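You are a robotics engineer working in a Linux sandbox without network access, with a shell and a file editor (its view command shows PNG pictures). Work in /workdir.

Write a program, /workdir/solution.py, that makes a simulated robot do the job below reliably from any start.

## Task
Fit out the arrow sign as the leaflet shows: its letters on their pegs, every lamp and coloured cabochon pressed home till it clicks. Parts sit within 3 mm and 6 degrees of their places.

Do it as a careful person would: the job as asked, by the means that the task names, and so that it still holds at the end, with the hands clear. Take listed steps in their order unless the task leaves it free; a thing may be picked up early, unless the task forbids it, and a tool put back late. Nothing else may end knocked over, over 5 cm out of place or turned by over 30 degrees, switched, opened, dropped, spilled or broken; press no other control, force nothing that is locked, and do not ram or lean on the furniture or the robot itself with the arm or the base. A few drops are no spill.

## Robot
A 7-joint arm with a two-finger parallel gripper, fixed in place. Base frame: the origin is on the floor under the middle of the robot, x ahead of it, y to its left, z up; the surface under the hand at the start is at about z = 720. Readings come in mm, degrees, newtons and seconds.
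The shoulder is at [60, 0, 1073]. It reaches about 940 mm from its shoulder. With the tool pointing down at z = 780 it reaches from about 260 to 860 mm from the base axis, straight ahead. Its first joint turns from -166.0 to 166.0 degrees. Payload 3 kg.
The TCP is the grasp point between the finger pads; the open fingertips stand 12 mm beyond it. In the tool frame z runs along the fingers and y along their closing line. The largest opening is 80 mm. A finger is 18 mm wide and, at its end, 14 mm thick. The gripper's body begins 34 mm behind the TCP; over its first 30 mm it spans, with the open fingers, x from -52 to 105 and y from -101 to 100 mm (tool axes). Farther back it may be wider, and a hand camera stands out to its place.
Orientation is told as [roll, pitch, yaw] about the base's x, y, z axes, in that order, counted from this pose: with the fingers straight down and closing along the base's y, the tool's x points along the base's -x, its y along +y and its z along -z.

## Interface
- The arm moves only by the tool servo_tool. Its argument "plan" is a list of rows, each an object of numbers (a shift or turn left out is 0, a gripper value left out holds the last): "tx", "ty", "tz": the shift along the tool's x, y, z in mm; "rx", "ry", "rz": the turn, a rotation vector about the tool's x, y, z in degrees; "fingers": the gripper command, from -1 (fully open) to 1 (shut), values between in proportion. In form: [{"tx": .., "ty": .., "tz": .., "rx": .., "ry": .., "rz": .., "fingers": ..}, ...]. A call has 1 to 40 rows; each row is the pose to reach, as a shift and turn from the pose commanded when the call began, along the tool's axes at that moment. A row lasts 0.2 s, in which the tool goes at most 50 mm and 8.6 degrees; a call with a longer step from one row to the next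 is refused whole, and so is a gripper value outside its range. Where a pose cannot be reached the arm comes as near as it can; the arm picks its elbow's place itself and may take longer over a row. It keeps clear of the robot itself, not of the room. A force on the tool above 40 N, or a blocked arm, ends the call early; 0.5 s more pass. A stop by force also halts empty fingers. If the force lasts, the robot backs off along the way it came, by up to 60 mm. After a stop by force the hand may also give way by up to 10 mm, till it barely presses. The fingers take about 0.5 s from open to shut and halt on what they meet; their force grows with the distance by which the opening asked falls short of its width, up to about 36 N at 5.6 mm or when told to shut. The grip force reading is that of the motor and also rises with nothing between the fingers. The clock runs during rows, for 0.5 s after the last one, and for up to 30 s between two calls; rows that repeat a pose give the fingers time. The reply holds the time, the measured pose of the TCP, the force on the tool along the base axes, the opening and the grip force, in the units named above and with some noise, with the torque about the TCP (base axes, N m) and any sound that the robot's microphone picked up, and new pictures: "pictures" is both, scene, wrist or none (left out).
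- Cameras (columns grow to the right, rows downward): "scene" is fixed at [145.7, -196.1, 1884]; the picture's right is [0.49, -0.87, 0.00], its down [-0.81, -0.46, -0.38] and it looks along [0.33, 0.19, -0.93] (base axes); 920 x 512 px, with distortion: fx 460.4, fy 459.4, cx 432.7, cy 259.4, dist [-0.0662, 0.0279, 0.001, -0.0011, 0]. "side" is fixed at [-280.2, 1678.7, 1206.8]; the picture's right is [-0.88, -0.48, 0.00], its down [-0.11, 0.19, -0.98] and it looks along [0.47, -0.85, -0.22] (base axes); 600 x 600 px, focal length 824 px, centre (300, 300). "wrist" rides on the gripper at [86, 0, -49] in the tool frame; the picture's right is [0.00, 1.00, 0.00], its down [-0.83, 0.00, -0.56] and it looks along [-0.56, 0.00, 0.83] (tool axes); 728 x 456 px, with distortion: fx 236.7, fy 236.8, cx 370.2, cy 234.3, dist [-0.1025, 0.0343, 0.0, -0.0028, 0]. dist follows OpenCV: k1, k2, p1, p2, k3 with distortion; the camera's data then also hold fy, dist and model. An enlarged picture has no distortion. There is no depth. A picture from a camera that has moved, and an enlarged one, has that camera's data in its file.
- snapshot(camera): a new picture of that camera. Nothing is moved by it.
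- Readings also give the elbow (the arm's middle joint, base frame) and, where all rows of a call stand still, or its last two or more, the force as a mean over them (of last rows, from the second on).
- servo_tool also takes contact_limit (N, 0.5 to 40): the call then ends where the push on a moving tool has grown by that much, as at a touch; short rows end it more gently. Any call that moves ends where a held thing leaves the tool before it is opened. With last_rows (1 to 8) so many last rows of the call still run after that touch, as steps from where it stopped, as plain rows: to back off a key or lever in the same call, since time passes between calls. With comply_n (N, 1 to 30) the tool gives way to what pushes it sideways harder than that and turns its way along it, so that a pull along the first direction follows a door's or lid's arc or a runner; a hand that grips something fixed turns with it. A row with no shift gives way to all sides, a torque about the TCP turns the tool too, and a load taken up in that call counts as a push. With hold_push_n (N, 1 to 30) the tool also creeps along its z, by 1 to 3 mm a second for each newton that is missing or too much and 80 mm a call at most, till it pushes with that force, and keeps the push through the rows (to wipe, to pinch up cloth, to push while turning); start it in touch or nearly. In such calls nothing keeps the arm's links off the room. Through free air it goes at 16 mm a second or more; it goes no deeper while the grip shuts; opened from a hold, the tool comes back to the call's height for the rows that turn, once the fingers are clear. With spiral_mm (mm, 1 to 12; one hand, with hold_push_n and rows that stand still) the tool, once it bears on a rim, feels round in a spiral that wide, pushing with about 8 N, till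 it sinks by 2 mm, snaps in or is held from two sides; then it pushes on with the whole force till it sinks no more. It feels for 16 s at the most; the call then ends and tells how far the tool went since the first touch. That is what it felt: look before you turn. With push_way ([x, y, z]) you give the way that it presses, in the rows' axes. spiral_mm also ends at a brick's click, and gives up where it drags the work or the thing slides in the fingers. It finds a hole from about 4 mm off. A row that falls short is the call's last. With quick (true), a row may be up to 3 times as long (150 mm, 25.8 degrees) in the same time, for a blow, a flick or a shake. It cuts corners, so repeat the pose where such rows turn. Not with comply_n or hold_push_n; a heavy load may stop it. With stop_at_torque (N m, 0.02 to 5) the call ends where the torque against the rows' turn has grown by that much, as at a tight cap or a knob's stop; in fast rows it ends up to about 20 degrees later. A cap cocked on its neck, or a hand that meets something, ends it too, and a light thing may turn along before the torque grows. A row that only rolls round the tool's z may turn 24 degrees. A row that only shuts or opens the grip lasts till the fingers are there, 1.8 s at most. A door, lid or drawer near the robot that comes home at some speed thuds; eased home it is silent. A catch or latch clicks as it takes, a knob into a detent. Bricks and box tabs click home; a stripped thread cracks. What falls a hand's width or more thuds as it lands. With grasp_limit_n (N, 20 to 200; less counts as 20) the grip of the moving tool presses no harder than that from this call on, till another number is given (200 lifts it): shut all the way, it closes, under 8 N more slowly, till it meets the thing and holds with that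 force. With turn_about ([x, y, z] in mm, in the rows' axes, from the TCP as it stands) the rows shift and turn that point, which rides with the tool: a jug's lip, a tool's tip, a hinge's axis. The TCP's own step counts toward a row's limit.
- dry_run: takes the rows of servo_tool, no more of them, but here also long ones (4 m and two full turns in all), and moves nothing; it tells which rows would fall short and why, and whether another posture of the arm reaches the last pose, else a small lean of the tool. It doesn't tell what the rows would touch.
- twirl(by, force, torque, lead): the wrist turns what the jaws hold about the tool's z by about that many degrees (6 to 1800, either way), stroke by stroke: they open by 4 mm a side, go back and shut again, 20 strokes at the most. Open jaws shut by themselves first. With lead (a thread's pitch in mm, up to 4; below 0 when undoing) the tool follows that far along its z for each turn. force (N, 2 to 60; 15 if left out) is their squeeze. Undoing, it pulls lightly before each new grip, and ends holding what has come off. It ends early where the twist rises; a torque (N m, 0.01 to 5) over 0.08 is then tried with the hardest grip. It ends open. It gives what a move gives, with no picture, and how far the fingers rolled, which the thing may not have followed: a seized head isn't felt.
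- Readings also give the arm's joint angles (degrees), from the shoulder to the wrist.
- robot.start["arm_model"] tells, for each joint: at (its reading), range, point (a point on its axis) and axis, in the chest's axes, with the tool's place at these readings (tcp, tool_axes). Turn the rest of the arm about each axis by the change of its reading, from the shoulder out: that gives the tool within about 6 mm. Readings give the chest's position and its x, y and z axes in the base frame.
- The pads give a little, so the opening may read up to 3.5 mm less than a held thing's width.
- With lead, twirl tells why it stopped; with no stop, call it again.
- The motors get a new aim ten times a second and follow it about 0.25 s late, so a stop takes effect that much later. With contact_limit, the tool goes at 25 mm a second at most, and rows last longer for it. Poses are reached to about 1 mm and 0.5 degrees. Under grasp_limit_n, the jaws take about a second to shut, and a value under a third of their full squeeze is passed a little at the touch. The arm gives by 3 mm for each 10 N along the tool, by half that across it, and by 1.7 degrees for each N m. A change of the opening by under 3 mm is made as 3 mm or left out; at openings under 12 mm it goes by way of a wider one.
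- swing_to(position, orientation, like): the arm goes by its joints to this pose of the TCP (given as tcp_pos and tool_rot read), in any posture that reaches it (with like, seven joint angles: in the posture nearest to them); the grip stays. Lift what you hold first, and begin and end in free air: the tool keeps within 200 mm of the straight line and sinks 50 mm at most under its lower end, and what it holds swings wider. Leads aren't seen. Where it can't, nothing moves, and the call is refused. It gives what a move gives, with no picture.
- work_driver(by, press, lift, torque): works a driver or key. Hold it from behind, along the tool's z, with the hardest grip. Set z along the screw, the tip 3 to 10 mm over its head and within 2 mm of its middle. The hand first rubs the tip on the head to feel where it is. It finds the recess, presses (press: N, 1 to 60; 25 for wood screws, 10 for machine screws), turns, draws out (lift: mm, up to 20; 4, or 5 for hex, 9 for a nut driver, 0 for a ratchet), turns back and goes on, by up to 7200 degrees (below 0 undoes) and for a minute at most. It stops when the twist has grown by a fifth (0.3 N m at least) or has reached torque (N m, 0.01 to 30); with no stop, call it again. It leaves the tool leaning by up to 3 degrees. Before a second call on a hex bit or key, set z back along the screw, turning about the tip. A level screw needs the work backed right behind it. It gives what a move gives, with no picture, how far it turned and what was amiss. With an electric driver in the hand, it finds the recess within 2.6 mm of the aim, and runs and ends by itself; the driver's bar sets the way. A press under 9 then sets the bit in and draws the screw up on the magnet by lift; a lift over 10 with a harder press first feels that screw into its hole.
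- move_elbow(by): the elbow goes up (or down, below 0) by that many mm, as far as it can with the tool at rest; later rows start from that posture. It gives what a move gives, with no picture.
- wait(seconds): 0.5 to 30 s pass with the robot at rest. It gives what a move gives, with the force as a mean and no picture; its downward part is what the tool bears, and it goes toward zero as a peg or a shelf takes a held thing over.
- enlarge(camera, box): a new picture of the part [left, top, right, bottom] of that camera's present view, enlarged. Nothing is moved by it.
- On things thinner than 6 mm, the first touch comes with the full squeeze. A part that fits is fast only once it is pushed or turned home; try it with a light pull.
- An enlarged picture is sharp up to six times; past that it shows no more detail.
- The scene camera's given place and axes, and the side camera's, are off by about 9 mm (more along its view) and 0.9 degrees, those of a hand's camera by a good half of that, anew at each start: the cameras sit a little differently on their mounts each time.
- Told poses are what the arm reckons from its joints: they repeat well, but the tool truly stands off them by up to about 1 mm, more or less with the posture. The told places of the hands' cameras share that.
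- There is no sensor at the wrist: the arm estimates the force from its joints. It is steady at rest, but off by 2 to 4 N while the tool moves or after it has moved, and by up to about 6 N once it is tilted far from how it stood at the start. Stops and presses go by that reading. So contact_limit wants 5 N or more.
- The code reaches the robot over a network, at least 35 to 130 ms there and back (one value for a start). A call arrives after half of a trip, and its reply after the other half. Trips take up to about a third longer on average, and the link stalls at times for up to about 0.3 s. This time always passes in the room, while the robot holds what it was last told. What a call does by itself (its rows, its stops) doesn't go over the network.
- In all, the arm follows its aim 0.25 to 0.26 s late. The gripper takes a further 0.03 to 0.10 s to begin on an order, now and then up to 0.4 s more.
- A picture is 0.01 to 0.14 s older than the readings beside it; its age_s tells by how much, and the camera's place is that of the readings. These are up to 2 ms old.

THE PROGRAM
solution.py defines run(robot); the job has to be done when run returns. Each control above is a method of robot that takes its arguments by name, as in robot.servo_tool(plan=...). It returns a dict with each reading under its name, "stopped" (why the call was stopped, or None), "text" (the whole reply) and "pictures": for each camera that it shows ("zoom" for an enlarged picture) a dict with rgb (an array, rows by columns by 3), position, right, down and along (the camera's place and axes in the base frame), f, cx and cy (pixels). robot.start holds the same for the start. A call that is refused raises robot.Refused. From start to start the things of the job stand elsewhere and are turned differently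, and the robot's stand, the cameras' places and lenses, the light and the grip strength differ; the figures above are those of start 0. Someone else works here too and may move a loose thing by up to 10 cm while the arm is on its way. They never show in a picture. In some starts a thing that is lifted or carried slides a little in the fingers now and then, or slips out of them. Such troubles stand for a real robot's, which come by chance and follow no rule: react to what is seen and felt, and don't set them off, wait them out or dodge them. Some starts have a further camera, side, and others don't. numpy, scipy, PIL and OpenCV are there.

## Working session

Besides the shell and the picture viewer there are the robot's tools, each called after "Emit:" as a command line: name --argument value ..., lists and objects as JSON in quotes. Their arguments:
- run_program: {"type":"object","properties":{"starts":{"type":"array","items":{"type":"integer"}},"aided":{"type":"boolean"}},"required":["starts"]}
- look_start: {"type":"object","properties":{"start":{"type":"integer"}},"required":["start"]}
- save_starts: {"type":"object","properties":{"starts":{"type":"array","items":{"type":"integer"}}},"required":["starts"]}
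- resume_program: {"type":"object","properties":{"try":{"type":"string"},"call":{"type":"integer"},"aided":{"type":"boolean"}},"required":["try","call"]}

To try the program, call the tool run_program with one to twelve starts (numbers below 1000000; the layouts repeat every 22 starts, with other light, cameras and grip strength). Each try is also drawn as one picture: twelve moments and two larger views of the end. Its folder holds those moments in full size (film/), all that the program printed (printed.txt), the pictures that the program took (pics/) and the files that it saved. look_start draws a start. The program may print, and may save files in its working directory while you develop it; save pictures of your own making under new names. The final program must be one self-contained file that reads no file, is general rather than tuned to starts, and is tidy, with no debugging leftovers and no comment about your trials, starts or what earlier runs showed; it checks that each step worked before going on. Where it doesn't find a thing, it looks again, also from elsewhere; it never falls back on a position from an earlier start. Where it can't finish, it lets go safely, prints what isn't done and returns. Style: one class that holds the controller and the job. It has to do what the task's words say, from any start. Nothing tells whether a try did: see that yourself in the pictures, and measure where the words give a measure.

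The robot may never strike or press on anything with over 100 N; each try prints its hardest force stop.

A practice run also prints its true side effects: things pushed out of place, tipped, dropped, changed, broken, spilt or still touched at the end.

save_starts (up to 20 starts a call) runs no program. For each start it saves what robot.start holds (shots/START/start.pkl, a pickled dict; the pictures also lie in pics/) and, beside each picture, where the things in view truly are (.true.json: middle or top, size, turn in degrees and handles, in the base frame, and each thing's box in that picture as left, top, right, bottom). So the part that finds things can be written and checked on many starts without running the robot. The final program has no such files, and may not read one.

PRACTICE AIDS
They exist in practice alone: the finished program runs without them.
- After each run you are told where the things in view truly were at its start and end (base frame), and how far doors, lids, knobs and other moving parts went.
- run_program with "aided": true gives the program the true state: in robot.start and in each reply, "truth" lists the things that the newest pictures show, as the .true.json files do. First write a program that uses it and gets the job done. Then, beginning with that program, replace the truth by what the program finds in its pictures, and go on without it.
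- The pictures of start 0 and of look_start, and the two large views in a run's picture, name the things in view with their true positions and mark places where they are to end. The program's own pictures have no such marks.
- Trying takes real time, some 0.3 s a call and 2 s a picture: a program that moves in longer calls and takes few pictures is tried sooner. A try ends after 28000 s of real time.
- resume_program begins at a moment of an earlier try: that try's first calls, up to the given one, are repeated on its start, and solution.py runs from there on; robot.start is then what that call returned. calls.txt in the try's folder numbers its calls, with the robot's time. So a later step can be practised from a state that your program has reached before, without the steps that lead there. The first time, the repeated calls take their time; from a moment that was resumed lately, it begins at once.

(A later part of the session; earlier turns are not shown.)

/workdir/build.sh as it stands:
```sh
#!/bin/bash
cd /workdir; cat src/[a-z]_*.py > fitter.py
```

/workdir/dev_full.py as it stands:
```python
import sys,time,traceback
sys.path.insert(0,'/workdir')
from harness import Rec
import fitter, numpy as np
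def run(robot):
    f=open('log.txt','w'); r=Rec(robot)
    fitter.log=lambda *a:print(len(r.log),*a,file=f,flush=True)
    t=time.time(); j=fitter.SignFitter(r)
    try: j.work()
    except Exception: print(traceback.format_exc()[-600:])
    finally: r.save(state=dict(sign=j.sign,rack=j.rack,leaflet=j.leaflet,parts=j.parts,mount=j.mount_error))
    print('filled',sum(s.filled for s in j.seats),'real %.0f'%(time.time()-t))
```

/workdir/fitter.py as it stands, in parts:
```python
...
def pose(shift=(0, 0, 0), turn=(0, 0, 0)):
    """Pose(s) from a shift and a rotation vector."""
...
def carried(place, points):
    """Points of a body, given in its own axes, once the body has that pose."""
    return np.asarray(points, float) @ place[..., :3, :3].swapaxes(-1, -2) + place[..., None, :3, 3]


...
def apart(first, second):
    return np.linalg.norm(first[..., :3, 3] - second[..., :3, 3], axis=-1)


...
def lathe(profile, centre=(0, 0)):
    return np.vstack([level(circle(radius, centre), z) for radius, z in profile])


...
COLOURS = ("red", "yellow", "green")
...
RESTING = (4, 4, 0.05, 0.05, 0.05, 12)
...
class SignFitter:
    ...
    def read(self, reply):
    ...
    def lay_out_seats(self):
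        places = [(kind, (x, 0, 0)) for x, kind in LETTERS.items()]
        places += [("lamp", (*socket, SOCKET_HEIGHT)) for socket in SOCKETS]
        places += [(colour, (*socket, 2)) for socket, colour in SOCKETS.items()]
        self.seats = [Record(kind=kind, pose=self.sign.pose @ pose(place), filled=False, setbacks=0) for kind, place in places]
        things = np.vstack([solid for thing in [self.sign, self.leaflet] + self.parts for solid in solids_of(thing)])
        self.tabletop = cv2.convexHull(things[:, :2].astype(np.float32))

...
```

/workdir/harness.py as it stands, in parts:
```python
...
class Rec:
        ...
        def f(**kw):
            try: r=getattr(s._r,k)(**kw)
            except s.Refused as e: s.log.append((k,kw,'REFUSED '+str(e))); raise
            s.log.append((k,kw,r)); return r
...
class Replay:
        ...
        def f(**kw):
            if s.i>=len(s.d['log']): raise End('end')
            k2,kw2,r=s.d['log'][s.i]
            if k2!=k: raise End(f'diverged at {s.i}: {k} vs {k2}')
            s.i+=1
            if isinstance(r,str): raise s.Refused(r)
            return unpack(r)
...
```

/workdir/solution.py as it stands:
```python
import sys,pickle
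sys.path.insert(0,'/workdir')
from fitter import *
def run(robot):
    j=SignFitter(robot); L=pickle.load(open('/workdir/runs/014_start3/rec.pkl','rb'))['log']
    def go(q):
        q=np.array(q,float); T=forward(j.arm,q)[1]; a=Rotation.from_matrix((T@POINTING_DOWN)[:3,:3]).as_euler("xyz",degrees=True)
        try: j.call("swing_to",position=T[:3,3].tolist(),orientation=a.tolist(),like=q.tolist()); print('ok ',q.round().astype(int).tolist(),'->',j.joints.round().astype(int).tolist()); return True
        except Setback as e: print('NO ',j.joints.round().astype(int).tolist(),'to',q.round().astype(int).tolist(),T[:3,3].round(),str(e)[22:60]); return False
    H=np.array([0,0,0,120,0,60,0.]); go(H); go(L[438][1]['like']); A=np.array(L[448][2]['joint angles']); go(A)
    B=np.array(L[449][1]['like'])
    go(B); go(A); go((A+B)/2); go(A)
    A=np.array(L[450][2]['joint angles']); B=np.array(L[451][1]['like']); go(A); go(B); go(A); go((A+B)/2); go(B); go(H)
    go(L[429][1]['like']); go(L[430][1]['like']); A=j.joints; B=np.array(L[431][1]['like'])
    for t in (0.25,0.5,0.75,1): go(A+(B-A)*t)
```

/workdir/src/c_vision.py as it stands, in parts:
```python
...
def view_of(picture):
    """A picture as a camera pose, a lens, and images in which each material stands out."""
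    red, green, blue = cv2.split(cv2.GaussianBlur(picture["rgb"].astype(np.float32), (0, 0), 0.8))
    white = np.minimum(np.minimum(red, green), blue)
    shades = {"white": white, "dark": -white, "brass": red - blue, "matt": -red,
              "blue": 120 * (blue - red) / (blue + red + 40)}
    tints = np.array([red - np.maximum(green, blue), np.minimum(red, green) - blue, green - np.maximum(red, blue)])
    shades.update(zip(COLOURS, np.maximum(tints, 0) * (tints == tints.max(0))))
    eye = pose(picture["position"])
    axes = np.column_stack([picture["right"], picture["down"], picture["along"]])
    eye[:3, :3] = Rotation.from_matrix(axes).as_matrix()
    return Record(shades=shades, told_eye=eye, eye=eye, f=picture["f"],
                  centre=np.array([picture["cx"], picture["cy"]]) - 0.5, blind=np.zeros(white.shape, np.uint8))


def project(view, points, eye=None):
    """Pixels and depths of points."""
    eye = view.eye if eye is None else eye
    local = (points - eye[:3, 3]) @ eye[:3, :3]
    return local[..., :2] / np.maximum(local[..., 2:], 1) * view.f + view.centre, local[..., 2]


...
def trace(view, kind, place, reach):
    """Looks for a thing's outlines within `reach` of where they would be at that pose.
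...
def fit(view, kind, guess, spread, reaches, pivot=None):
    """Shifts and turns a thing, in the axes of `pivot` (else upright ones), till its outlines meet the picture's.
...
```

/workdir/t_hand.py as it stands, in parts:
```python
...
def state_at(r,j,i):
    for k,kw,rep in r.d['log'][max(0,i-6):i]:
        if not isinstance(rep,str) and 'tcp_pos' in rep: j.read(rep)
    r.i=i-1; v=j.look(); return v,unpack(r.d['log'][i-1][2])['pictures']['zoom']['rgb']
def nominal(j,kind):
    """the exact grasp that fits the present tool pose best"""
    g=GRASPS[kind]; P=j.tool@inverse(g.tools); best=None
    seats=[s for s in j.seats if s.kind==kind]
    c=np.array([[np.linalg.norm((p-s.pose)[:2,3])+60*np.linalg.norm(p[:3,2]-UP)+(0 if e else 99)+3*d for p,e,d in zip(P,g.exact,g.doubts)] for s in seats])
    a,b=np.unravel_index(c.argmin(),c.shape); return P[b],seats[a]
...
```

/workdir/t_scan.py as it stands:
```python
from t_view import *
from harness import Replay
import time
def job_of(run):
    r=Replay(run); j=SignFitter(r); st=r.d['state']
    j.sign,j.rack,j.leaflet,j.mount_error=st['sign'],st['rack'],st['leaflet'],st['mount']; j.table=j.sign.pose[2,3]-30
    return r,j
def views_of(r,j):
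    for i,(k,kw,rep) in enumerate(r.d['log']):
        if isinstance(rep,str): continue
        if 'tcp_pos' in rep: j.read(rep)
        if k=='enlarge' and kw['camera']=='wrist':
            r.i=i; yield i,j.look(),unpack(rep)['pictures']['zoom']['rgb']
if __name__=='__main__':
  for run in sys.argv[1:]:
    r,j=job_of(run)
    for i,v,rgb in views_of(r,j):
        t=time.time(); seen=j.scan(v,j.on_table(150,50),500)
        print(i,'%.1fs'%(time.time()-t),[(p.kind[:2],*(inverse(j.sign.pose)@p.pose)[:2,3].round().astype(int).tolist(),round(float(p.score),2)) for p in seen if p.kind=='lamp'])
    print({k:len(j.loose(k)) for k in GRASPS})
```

Emit:
run_program --starts '[3]'

```text
start 3: the program ran to its end; ended at 33 s after 19 calls; force stops 0; side effects: none; picture: runs/019_start3/film.png
truly, at the start (base frame, mm): angled letter middle [754.0, 212.0, 726.0], turned 71.0 degrees; round letter middle [409.0, 276.0, 726.0], turned -4.0 degrees; crossed letter middle [753.0, 82.0, 726.0], turned 93.0 degrees; round letter middle [502.0, 267.0, 726.0], turned 164.0 degrees; plug-in lamp middle [647.0, 103.0, 730.0], turned 137.0 degrees; plug-in lamp middle [610.0, 20.0, 730.0], turned 95.0 degrees; plug-in lamp middle [660.0, 190.0, 730.0], turned 154.0 degrees; plug-in lamp middle [319.0, 351.0, 730.0], turned 133.0 degrees; plug-in lamp middle [271.0, 253.0, 730.0], turned 171.0 degrees; plug-in lamp middle [257.0, 48.0, 730.0], turned 148.0 degrees; plug-in lamp middle [280.0, -161.0, 730.0], turned 161.0 degrees; plug-in lamp middle [614.0, 240.0, 730.0], turned 86.0 degrees; cabochon middle [543.0, -406.0, 744.0], turned -81.0 degrees; cabochon middle [528.0, -625.0, 744.0], turned 125.0 degrees; cabochon middle [303.0, -274.0, 744.0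], turned -115.0 degrees; cabochon middle [392.0, -415.0, 744.0], turned -161.0 degrees
truly, at the end (base frame, mm): angled letter middle [754.0, 212.0, 726.0], turned 71.0 degrees; round letter middle [409.0, 276.0, 726.0], turned -4.0 degrees; crossed letter middle [753.0, 82.0, 726.0], turned 93.0 degrees; round letter middle [502.0, 267.0, 726.0], turned 164.0 degrees; plug-in lamp middle [647.0, 103.0, 730.0], turned 137.0 degrees; plug-in lamp middle [610.0, 20.0, 730.0], turned 95.0 degrees; plug-in lamp middle [660.0, 190.0, 730.0], turned 154.0 degrees; plug-in lamp middle [319.0, 351.0, 730.0], turned 133.0 degrees; plug-in lamp middle [271.0, 253.0, 730.0], turned 171.0 degrees; plug-in lamp middle [257.0, 48.0, 730.0], turned 148.0 degrees; plug-in lamp middle [280.0, -161.0, 730.0], turned 161.0 degrees; plug-in lamp middle [614.0, 240.0, 730.0], turned 86.0 degrees; cabochon middle [543.0, -406.0, 744.0], turned -81.0 degrees; cabochon middle [528.0, -625.0, 744.0], turned 125.0 degrees; cabochon middle [303.0, -274.0, 744.0], turned -115.0 degrees; cabochon middle [392.0, -415.0, 744.0], turned -161.0 degrees
ok  [0, 0, 0, 120, 0, 60, 0] -> [1, 0, -1, 120, 0, 60, 0]
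ok  [-20, -4, -20, 154, -78, 12, 15] -> [-20, -4, -20, 154, -78, 12, 15]
ok  [-30, 13, -23, 152, -139, -23, 43] -> [-29, 13, -24, 152, -139, -24, 43]
ok  [3, 7, -9, 149, -69, -7, 16] -> [3, 7, -10, 149, -68, -7, 16]
ok  [-30, 13, -23, 152, -139, -23, 43] -> [-30, 13, -23, 152, -139, -23, 43]
ok  [-13, 10, -16, 150, -104, -15, 29] -> [-15, 10, -14, 150, -106, -15, 32]
ok  [-30, 13, -23, 152, -139, -23, 43] -> [-31, 13, -23, 152, -138, -23, 42]
ok  [-22, 8, -29, 150, -150, -28, 57] -> [-22, 8, -28, 150, -150, -28, 56]
ok  [-2, 14, -13, 129, -77, -1, 31] -> [-3, 14, -12, 129, -77, 0, 31]
ok  [-22, 8, -29, 150, -150, -28, 57] -> [-19, 8, -31, 150, -149, -28, 56]
ok  [-12, 11, -21, 140, -113, -14, 44] -> [-9, 11, -24, 139, -115, -15, 46]
ok  [-2, 14, -13, 129, -77, -1, 31] -> [-1, 14, -14, 129, -75, -1, 30]
ok  [0, 0, 0, 120, 0, 60, 0] -> [0, 0, 0, 120, 0, 60, 0]
ok  [-44, -43, 20, 166, 27, 20, -50] -> [-43, -43, 19, 167, 27, 20, -50]
ok  [-67, 2, 53, 167, -26, 58, -100] -> [-59, 1, 46, 167, -25, 57, -100]
ok  [-67, 13, 56, 167, -38, 67, -112] -> [-64, 12, 53, 167, -37, 66, -113]
NO  [-64, 12, 53, 167, -37, 66, -113] to [-74, 24, 66, 167, -51, 76, -125] [181. -72. 814.] it found no way there; nothing moved
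NO  [-64, 12, 53, 167, -37, 66, -113] to [-82, 35, 76, 167, -64, 86, -138] [209. -69. 816.] it found no way there; nothing moved
NO  [-64, 12, 53, 167, -37, 66, -113] to [-90, 46, 86, 167, -77, 95, -150] [264. -68. 831.] it found no way there; nothing moved
```

```bash
cd /workdir && cp dev_full.py solution.py && python3 - <<'E'
s=open('src/c_vision.py').read()
s=s.replace("shades.update(zip(COLOURS, np.maximum(tints, 0) * (tints == tints.max(0))))","shades.update(zip(COLOURS, np.maximum(tints, 0) * (tints == tints.max(0)) * 160 / (np.maximum(red, green) + 50)))")
open('src/c_vision.py','w').write(s)
E
./build.sh; cat > t_prof.py <<'E'
from t_hand import *
from scipy.optimize import least_squares
r,j=job_of('runs/014_start0'); j.lay_out_seats()
S=j.sign.pose
def tab(u,v,z=-30): return S@pose((u,v,z))
obs=[]
for i,k,T in [(535,'red',tab(254,191)),(571,'red',tab(657,-135)),(594,'red',tab(318,-131)),(618,'yellow',tab(642,217)),(654,'yellow',tab(468,45)),(668,'yellow',tab(400,-77)),
   (569,'red',tab(0,70,.3)),(592,'red',tab(178,-70,.3)),(616,'red',tab(337,0,.3)),(652,'yellow',tab(89,70,.3)),(701,'yellow',tab(89,-70,.3))]:
    v,rgb=state_at(r,j,i); f=fit(v,k,T,RESTING,(4,2.5,2)); m=trace(v,k,f.pose,2)[0]; obs.append((v,f.pose,m[:,5:],0.4)); print(i,round(f.agrees,2),len(m),end='; ')
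for i,k in [(546,'red'),(579,'red'),(602,'red'),(629,'yellow'),(681,'yellow')]:
    v,rgb=state_at(r,j,i); T,_=nominal(j,k); f=fit(v,k,T,(1,1,1,.1,.1,.1),(4,2.5,2)); m=trace(v,k,f.pose,2)[0]; obs.append((v,f.pose,m[:,5:],0.7)); print(i,round(f.agrees,2),len(m),end='; ')
def prof(p): return [(p[0],0),(p[1],14),(p[2],28),(p[3],34),(p[4],39.5),(p[5],43.5),(p[6],46.5),(3,p[7])]
def dist(v,T,pts,px):
    h=cv2.convexHull(project(v,carried(T,pts))[0].astype(np.float32))[:,0].astype(float)
    e=np.roll(h,-1,0)-h; n=e[:,::-1]*(1,-1)/np.linalg.norm(e,axis=1)[:,None]
    if ((h.mean(0)-h)*n).sum(1).mean()>0: n=-n
    return ((px[:,None]-h)*n).sum(-1).max(1)*apart(v.eye,T)/v.f
def res(x):
    pts=lathe(prof(x[:8])); out=[]
    for k,(v,T,px,sz) in enumerate(obs):
        d=x[8+3*k:11+3*k]; out+=[dist(v,pose(d)@T,pts,px),d/(1.5,1.5,sz)*0.6]
    return np.concatenate(out)
x0=np.r_[21,21.9,21.9,21,19.2,15,9,48,np.zeros(3*len(obs))]
s=least_squares(res,x0,loss='soft_l1',f_scale=0.2,x_scale=1,diff_step=None,jac=lambda x:np.column_stack([(res(x+e)-res(x-e))/0.1 for e in np.eye(len(x))*0.05]),max_nfev=15)
print(); print(np.round(prof(s.x),2).tolist(),np.median(abs(s.fun))); print(s.x[8:].reshape(-1,3).round(1).tolist())
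E
python3 t_prof.py
```

```text
535 0.86 101; 571 0.65 99; 594 0.78 97; 618 0.74 101; 654 0.77 100; 668 0.79 100; 569 0.93 150; 592 0.84 148; 616 0.9 144; 652 0.91 149; 701 0.91 149; 546 0.66 98; 579 0.65 99; 602 0.51 94; 629 0.51 98; 681 0.59 97; 
[[21.0, 0.0], [21.85, 14.0], [22.11, 28.0], [21.02, 34.0], [19.17, 39.5], [15.55, 43.5], [12.21, 46.5], [3.0, 49.06]] 0.15948913869060816
[[-0.1, 0.1, 0.1], [-0.2, -0.1, 0.8], [-0.0, -0.1, 0.0], [-0.4, -0.1, 0.8], [-0.2, -0.2, 0.5], [-0.4, -0.1, 0.8], [0.1, 0.0, -0.2], [0.2, -0.0, -0.8], [0.2, -0.0, -0.7], [0.0, -0.1, -0.2], [0.0, 0.1, -0.2], [0.6, 0.4, -1.0], [0.8, 0.5, -1.3], [0.2, -0.0, -0.8], [0.1, 0.0, -0.4], [0.3, 0.3, -0.7]]
```

```bash
cd /workdir && ls && wc -l src/*.py && cat build.sh && cat src/a_geometry.py src/b_kit.py
```

```text
__pycache__
ba0.py
ba1.py
ba2.py
ba3.py
ba4.py
build.sh
cal0.npy
cam.py
dev.py
dev_full.py
edge.py
fitter.py
harness.py
kin.py
lay.pkl
lay.py
layouts.pkl
layouts2.pkl
mont.py
o1.txt
o2.txt
pics
runs
shots
show.py
signs.pkl
solution.py
src
start0
stats.py
t_calls.py
t_cleat.py
t_hand.py
t_lay.py
t_lay2.py
t_leaf.py
t_pic.py
t_plan.py
t_prof.py
t_scan.py
t_sign.py
t_tight.py
t_view.py
t_yaw.py
v
x1.npy
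x2.npy
  109 src/a_geometry.py
  104 src/b_kit.py
  202 src/c_vision.py
  192 src/d_arm.py
  333 src/e_job.py
   61 src/f_plan.py
  232 src/g_handle.py
    8 src/z_run.py
 1241 total
#!/bin/bash
cd /workdir; cat src/[a-z]_*.py > fitter.py
"""Fits out the arrow sign: the letters LOTO, eight lamps, then red, yellow and green cabochons.

Lengths are in mm and angles in degrees. Poses are 4x4 matrices in the base frame.
"""
import functools
import itertools
from types import SimpleNamespace as Record

import cv2
import numpy as np
from scipy.spatial.transform import Rotation

UP = np.array([0.0, 0.0, 1.0])


# ---------------------------------------------------------------- geometry

def pose(shift=(0, 0, 0), turn=(0, 0, 0)):
    """Pose(s) from a shift and a rotation vector."""
    shift, turn = np.broadcast_arrays(np.asarray(shift, float), np.asarray(turn, float))
    result = np.zeros(shift.shape[:-1] + (4, 4))
    matrices = Rotation.from_rotvec(np.radians(turn).reshape(-1, 3)).as_matrix()
    result[..., :3, :3] = matrices.reshape(shift.shape[:-1] + (3, 3))
    result[..., :3, 3] = shift
    result[..., 3, 3] = 1
    return result


def yawed(angle):
    return pose(turn=np.multiply.outer(angle, UP))


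def pitched(angle):
    return pose(turn=np.multiply.outer(angle, (0, 1, 0)))


def raised(place, height):
    return pose(height * UP) @ place


def inverse(place):
    return np.linalg.inv(place)


def carried(place, points):
    """Points of a body, given in its own axes, once the body has that pose."""
    return np.asarray(points, float) @ place[..., :3, :3].swapaxes(-1, -2) + place[..., None, :3, 3]


def step_between(start, end):
    """Shift and rotation vector from one pose to another, in the first one's axes."""
    change = inverse(start) @ end
    return change[:3, 3], Rotation.from_matrix(change[:3, :3]).as_rotvec(degrees=True)


def apart(first, second):
    return np.linalg.norm(first[..., :3, 3] - second[..., :3, 3], axis=-1)


def heading(place):
    return np.degrees(np.arctan2(place[1, 0], place[0, 0]))


def twist(first, second):
    """The angle between two orientations."""
    trace = np.sum(first[..., :3, :3] * second[..., :3, :3], axis=(-1, -2))
    return np.degrees(np.arccos(np.clip((trace - 1) / 2, -1, 1)))


def level(polygon, z):
    return np.column_stack([polygon, np.full(len(polygon), float(z))])


def prism(polygon, bottom, top):
    return np.vstack([level(polygon, bottom), level(polygon, top)])


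def lattice(xs, ys, zs):
    return np.array(list(itertools.product(xs, ys, zs)), float)


def circle(radius, centre=(0, 0), count=48):
    angle = np.arange(count) * 2 * np.pi / count
    return centre + radius * np.column_stack([np.cos(angle), np.sin(angle)])


def rounded_box(half_x, half_y, radius):
    arc = circle(1, count=24)
    return radius * arc + np.sign(np.roll(arc, -1, 0) + arc) * (half_x - radius, half_y - radius)


def lathe(profile, centre=(0, 0)):
    return np.vstack([level(circle(radius, centre), z) for radius, z in profile])


def mirrored(half):
    """A polygon from its half on one side of the x axis."""
    return np.array(half + [(x, -y) for x, y in reversed(half) if y], float)


def relief(solids, corner, cell, size, ground=0.0):
    """Height map [y, x] of convex solids, each given by its corner points."""
    heights = np.full(size[::-1], ground, np.float32)
    for solid in sorted(solids, key=lambda points: points[:, 2].max()):
        outline = cv2.convexHull(np.round((solid[:, :2] - corner) / cell * 16).astype(np.int32))
        cv2.fillConvexPoly(heights, outline, float(solid[:, 2].max()), shift=4)
    return heights


# ---------------------------------------------------------------- the kit

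TABLE_GUESS = 720.0
SIGN_HEIGHT, SOCKET_HEIGHT, RACK_HEIGHT = 30.0, 14.0, 18.0
SOCKETS = {(0, 70): "red", (89, 70): "yellow", (178, 70): "green", (263, 0): "yellow",
           (0, -70): "green", (89, -70): "yellow", (178, -70): "red", (337, 0): "red"}
LETTERS = {-10: "L", 56: "O", 122: "T", 188: "O"}
LETTER_HOLES = {"L": [(14, -25), (-17, 22)], "O": [(0, 25), (0, -25)], "T": [(0, 25), (0, -22)]}
RACK_HOLES = list(itertools.product((-27, 27), (-105, -35, 35, 105)))
COLOURS = ("red", "yellow", "green")
# How far above its seat a part meets its pegs or socket, and from what height it is aimed.
ENTRIES = {"lamp": (12, 22), **dict.fromkeys(LETTER_HOLES, (10, 20)), **dict.fromkeys(COLOURS, (12, 48))}
STEPS = (("L", "O", "T"), ("lamp",), ("red",), ("yellow",), ("green",))


def shape(edges, solids, stencil, rests=(np.eye(4),), turns=360, height=0.0):
    """What is known of a kind of thing.

    edges: (points, is_hull, shade), the outlines that are brighter inside in that shade;
    solids: convex pieces; stencil: {shade: (filled solids, cut-out solids)} as seen from above at
    `height` over its support; rests: the ways it lies; turns: after how many degrees it looks alike.
    """
    return Record(edges=edges, solids=solids, stencil=stencil, rests=rests, turns=turns, height=height)


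def letter_shape(kind, outline, strokes, eye=None):
    holes = [level(circle(3.6, hole, 24), 12) for hole in LETTER_HOLES[kind]]
    holes += [] if eye is None else [level(eye, 12)]
    edges = [(level(outline, 12), False, "white")] + [(hole, False, "dark") for hole in holes]
    return shape(edges, strokes, {"white": (strokes, holes)}, turns=360 if eye is None else 180, height=11)


def lamp_shape():
    pin = lathe([(4.7, -12), (5.9, -10), (5.9, 0)])
    body = lathe([(10, 0), (10, 11), (10.75, 17), (9, 22.3), (5.3, 25.9), (0, 27)])
    return shape([(body, True, "white"), (pin, True, "brass")], [body, pin],
                 {"white": ([body], []), "brass": ([pin], [])},
                 rests=(pose((0, 0, 10.2), (0, 87.9, 0)),), height=11)


def cabochon_shape(colour):
    body = lathe([(21, 0), (21, 14), (21.9, 14), (21.9, 28), (19.2, 39.5), (13.3, 45), (7, 47), (0, 48)])
    rests = (np.eye(4), pose((-22, 0, 21.9), (0, 90, 0)))
    return shape([(body, True, colour)], [body], {colour: ([body], [])}, rests=rests, turns=1, height=24)


def sign_shape():
    board = [lattice((-49.5, 226), (-104.5, 104.5), (-SIGN_HEIGHT, 0)),
             prism(mirrored([(225.5, 148), (402, 0)]), -SIGN_HEIGHT, 0)]
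    cleats = [lattice((x - 15, x + 15), (-124.5, 124.5), (-SIGN_HEIGHT, -8)) for x in (6, 175)]
    sockets = [lathe([(16, 0), (16, 12), (14.6, SOCKET_HEIGHT)], place) for place in SOCKETS]
    pegs = [lathe([(2.9, 0), (2.9, 10.3)], (x + dx, dy))
            for x, kind in LETTERS.items() for dx, dy in LETTER_HOLES[kind]]
    sign = shape([(socket, True, "white") for socket in sockets], board + cleats + sockets + pegs,
                 {"blue": (board, sockets)}, rests=(pose(SIGN_HEIGHT * UP),), height=SIGN_HEIGHT + 5)
    sign.board, sign.sockets = board, sockets
    return sign


def rack_shape():
    block = lattice((-47, 47), (-130, 130), (-RACK_HEIGHT, 0))
    holes = [level(circle(6.6, hole, 24), 0) for hole in RACK_HOLES]
    return shape([(hole, False, "matt") for hole in holes], [block], {"brass": ([block], holes)},
                 rests=(pose(RACK_HEIGHT * UP),), turns=180, height=RACK_HEIGHT)


def leaflet_shape():
    """A card that leans back from its lower edge, with spots of its print and how bright they are."""
    half, length, slope = 210, 297, np.array([0, np.cos(np.radians(62)), np.sin(np.radians(62))])
    _, depth, top = length * slope
    steps = [lattice((-half, half), (depth * k / 9, depth + 100), (0, top * (k + 1) / 9)) for k in range(9)]
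    leaflet = shape([], steps, {})
    spots, leaflet.brightness = [], []
    for x, (y, inks) in itertools.product(range(4), [(202, (0, 0.5, 0.5, 0.5)), (68, (0.5, 0.5, 0, 0))]):
        for dx, dy in itertools.product((-26, 0, 26), (-42, -8, 8, 42)):
            spots.append((100 * x - 155 + dx, 0, 0) + (y + dy - dx / 6) * slope)
            leaflet.brightness.append(inks[x] if abs(dy) < 20 else 1)
        spots.append((100 * x - 105, 0, 0) + (y + 20) * slope)
        leaflet.brightness.append(1)
    leaflet.spots = np.array(spots)
    return leaflet


SHAPES = {
    "L": letter_shape("L", [(-25, 33), (-25, -33), (25, -33), (25, -17), (-9, -17), (-9, 33)],
                      [lattice((-25, -9), (-33, 33), (0, 12)), lattice((-25, 25), (-33, -17), (0, 12))]),
    "T": letter_shape("T", [(-25, 33), (-25, 17), (-8, 17), (-8, -33), (8, -33), (8, 17), (25, 17), (25, 33)],
                      [lattice((-8, 8), (-33, 33), (0, 12)), lattice((-25, 25), (17, 33), (0, 12))]),
    "O": letter_shape("O", rounded_box(25, 33, 9.2), [prism(rounded_box(25, 33, 9.2), 0, 12)],
                      eye=rounded_box(9, 17, 3)),
    "lamp": lamp_shape(), "sign": sign_shape(), "rack": rack_shape(), "leaflet": leaflet_shape(),
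    **{colour: cabochon_shape(colour) for colour in COLOURS},
}


def solids_of(thing):
    return [carried(thing.pose, solid) for solid in SHAPES[thing.kind].solids]


def middle_of(thing):
    corners = np.vstack(solids_of(thing))
    return (corners.min(0) + corners.max(0)) / 2
```

```bash
cd /workdir && cat src/c_vision.py
```

```text
# ---------------------------------------------------------------- vision

def view_of(picture):
    """A picture as a camera pose, a lens, and images in which each material stands out."""
    red, green, blue = cv2.split(cv2.GaussianBlur(picture["rgb"].astype(np.float32), (0, 0), 0.8))
    white = np.minimum(np.minimum(red, green), blue)
    shades = {"white": white, "dark": -white, "brass": red - blue, "matt": -red,
              "blue": 120 * (blue - red) / (blue + red + 40)}
    tints = np.array([red - np.maximum(green, blue), np.minimum(red, green) - blue, green - np.maximum(red, blue)])
    shades.update(zip(COLOURS, np.maximum(tints, 0) * (tints == tints.max(0)) * 160 / (np.maximum(red, green) + 50)))
    eye = pose(picture["position"])
    axes = np.column_stack([picture["right"], picture["down"], picture["along"]])
    eye[:3, :3] = Rotation.from_matrix(axes).as_matrix()
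    return Record(shades=shades, told_eye=eye, eye=eye, f=picture["f"],
                  centre=np.array([picture["cx"], picture["cy"]]) - 0.5, blind=np.zeros(white.shape, np.uint8))


def project(view, points, eye=None):
    """Pixels and depths of points."""
    eye = view.eye if eye is None else eye
    local = (points - eye[:3, 3]) @ eye[:3, :3]
    return local[..., :2] / np.maximum(local[..., 2:], 1) * view.f + view.centre, local[..., 2]


def sample(image, pixels, outside=None):
    """Values of an image at an array [row, column, 2] of pixels."""
    border = cv2.BORDER_REPLICATE if outside is None else cv2.BORDER_CONSTANT
    return cv2.remap(image, np.clip(pixels, -9999, 9999).astype(np.float32), None, cv2.INTER_LINEAR,
                     borderMode=border, borderValue=outside or 0)


def hidden(view, points):
    return sample(view.blind, project(view, points)[0], outside=255) > 0


def behind(view, solids, margin=2):
    """The same view, blind where these solids stand in the picture."""
    blind = view.blind.copy()
    for solid in solids:
        pixels, depth = project(view, solid)
        if (depth > 5).sum() > 2:
            outline = cv2.convexHull(np.clip(pixels[depth > 5], -9999, 9999).round().astype(np.int32))
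            cv2.fillConvexPoly(blind, outline, 255)
            cv2.polylines(blind, [outline], True, 255, 2 * margin + 1)
    return Record(**{**vars(view), "blind": blind})


@functools.lru_cache(maxsize=None)
def stencils(kind, cell, turn_step, margin):
    """(pose, image) of a thing from above, in the middle of the image, for each way it may be turned."""
    form = SHAPES[kind]
    filled = carried(form.rests[0], np.vstack([s for solids, _ in form.stencil.values() for s in solids]))
    middle = np.r_[(filled.min(0) + filled.max(0))[:2] / 2, 0]
    result = []
    for angle in np.arange(0, form.turns, turn_step):
        turn = yawed(angle) @ pose(-middle)
        half = np.ceil((np.abs(carried(turn, filled)[:, :2]).max(0) + margin) / cell).astype(int)
        size = tuple(2 * half + 1)

        def cover(solids):
            flat = [level(carried(turn @ form.rests[0], solid)[:, :2], 1) for solid in solids]
            return relief(flat, -(half + 0.375) * cell, cell / 4, tuple(4 * np.array(size)))

        layers = [cv2.resize(cover(solids) * (1 - cover(cuts)), size, interpolation=cv2.INTER_AREA)
                  for solids, cuts in form.stencil.values()]
        result.append((turn, np.dstack(layers)))
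    return result


def matches(view, kind, ground, cell, turn_step=10, margin=7, least=0.5, most=12):
    """Likely (score, pose) of a kind of thing that rests on `ground`, a grid [y, x, 3] of points."""
    form = SHAPES[kind]
    points = ground + form.height * UP
    unseen = hidden(view, points)
    if unseen.all():
        return []
    pixels = project(view, points)[0]
    blur = 0.4 * cell * view.f / np.linalg.norm(points[~unseen].mean(0) - view.eye[:3, 3])
    image = np.dstack([sample(cv2.GaussianBlur(view.shades[shade], (0, 0), blur), pixels) for shade in form.stencil])
    image[unseen] = np.median(image[~unseen], axis=0)
    turns, scores = [], []
    for turn, stencil in stencils(kind, cell, turn_step, margin):
        rows, columns = stencil.shape[0] // 2, stencil.shape[1] // 2
        padded = cv2.copyMakeBorder(image, rows, rows, columns, columns, cv2.BORDER_REPLICATE)
        contrast = cv2.matchTemplate(padded, stencil, cv2.TM_CCOEFF) / (stencil.var((0, 1)).sum() * stencil[..., 0].size)
        scores.append(cv2.matchTemplate(padded, stencil, cv2.TM_CCOEFF_NORMED) * (contrast > 18) * ~unseen)
        turns.append(turn)
    best = np.max(scores, axis=0)
    peaks = np.argwhere((best >= cv2.dilate(best, np.ones((9, 9)))) & (best > least))
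    found = [(best[y, x], pose(ground[y, x]) @ turns[np.argmax([s[y, x] for s in scores])]) for y, x in peaks]
    return sorted(found, key=lambda match: -match[0])[:most]


def match_leaflet(view, places):
    """The (score, pose) among these at which the picture looks most like the leaflet's print."""
    form = SHAPES["leaflet"]
    image = cv2.GaussianBlur(view.shades["white"], (0, 0), 6 * view.f / np.median(apart(view.eye, places)))
    image[view.blind > 0] = np.nan
    values = sample(image, project(view, carried(places, form.spots))[0], outside=np.nan)
    seen = np.isfinite(values)
    values = np.where(seen, values, np.nansum(values, 1, keepdims=True) / (seen.sum(1, keepdims=True) + 1e-6))
    values -= values.mean(1, keepdims=True)
    printed = form.brightness - np.mean(form.brightness)
    scores = values @ printed / np.sqrt((values ** 2 + 9).sum(1) * (printed ** 2).sum())
    return scores.max(), places[scores.argmax()]


def around(place, xs, ys, yaws):
    """Poses on a grid of shifts and turns about a pose."""
    grid = lattice(xs, ys, yaws)
    return place @ pose(grid * (1, 1, 0), grid * UP)


def trace(view, kind, place, reach):
    """Looks for a thing's outlines within `reach` of where they would be at that pose.

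    Gives rows of (model point, image normal, pixel found), and the numbers of points in sight and in all.
    """
    rows, in_sight, total = [np.zeros((0, 7))], 0, 0
    for points, is_hull, shade in SHAPES[kind].edges:
        pixels, depth = project(view, carried(place, points))
        if depth.min() < 15:
            total += 20
            continue
        first = cv2.convexHull(pixels.astype(np.float32), returnPoints=False)[:, 0] if is_hull else np.arange(len(points))
        second = np.roll(first, -1)
        sides = pixels[second] - pixels[first]
        lengths = np.linalg.norm(sides, axis=1) + 1e-9
        ends = np.cumsum(lengths)
        count = int(np.clip(ends[-1] / 4, 8, 150))
        along = (np.arange(count) + 0.5) * ends[-1] / count
        side = np.searchsorted(ends, along)
        share = ((ends[side] - along) / lengths[side])[:, None]
        model = points[first[side]] * share + points[second[side]] * (1 - share)
        winding = np.sign(np.sum(pixels[first, 0] * pixels[second, 1] - pixels[first, 1] * pixels[second, 0]))
        normal = winding * sides[side, ::-1] * (1, -1) / lengths[side, None]
        expected = project(view, carried(place, model))[0]
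        span = max(1.5, reach * view.f / np.median(depth))
        offsets = np.arange(-span - 1.5, span + 1.51, 0.5)
        lines = expected[:, None] + normal[:, None] * offsets[:, None]
        profile = sample(view.shades[shade], lines)
        slope, offsets = profile[:, :-2] - profile[:, 2:], offsets[1:-1]
        is_peak = (slope[:, 2:-2] >= slope[:, 1:-3]) & (slope[:, 2:-2] >= slope[:, 3:-1])
        peak = 2 + np.argmax(is_peak * slope[:, 2:-2] * np.exp(-0.5 * (offsets[2:-2] / span) ** 2), axis=1)
        before, top, after = (slope[np.arange(count), peak + k] for k in (-2, 0, 2))
        offset = offsets[peak] + np.clip(0.5 * (before - after) / np.minimum(before - 2 * top + after, -1e-6), -1, 1)
        visible = sample(view.blind, expected[:, None], outside=255)[:, 0] == 0
        good = visible & (top > 4) & is_peak[np.arange(count), peak - 2]
        rows.append(np.column_stack([model, normal, expected + normal * offset[:, None]])[good])
        in_sight, total = in_sight + visible.sum(), total + count
    return np.vstack(rows), in_sight, total


def misfit(view, marks, place, eye=None):
    """Distances in pixels from traced marks to the model's outlines."""
    return np.sum((project(view, carried(place, marks[:, :3]), eye)[0] - marks[:, 5:]) * marks[:, 3:5], axis=1)


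def solve(residuals, spread, x):
    """Robust least squares; `spread` tells how far from zero each unknown is likely to be."""
    for _ in range(2):
        errors = residuals(x)
        jacobian = np.column_stack([(residuals(x + nudge) - errors) * 1e3 for nudge in np.eye(len(x)) * 1e-3])
        change = np.zeros(len(x))
        for _ in range(4):
            left = errors + jacobian @ change
            scale = max(0.4, 1.5 * np.median(np.abs(left)))
            weighted = jacobian.T / ((1 + (left / scale) ** 2) * 2 * max(scale, 1)) ** 2
            change = -np.linalg.solve(weighted @ jacobian + np.diag(spread ** -2.0), weighted @ errors + x / spread ** 2)
        x = x + change
    return x


def fit(view, kind, guess, spread, reaches, pivot=None):
    """Shifts and turns a thing, in the axes of `pivot` (else upright ones), till its outlines meet the picture's.

    Gives its pose, the share of the visible outline that agrees, and the share that is visible.
    """
    pivot = pose(guess[:3, 3]) if pivot is None else pivot
    local = inverse(pivot) @ guess

    def placed(x):
        return pivot @ pose(x[:3], x[3:]) @ local

    x = np.zeros(6)
    for reach in reaches:
        marks = trace(view, kind, placed(x), reach)[0]
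        if len(marks) < 8:
            return Record(pose=guess, agrees=0.0, visible=0.0, marks=marks)
        x = solve(lambda values: misfit(view, marks, placed(values)), np.array(spread, float), x)
    marks, in_sight, total = trace(view, kind, placed(x), reaches[-1])
    tolerance = max(0.8, 0.45 * view.f / apart(view.eye, guess))
    agreeing = np.sum(np.abs(misfit(view, marks, placed(x))) < tolerance)
    return Record(pose=placed(x), agrees=agreeing / max(in_sight, 1), visible=in_sight / total, marks=marks)


def ground_grid(centre, half, cell):
    ticks = np.arange(-half, half + cell / 2, cell)
    xs, ys = np.meshgrid(centre[0] + ticks, centre[1] + ticks)
    return np.dstack([xs, ys, np.full(xs.shape, float(centre[2]))])
```

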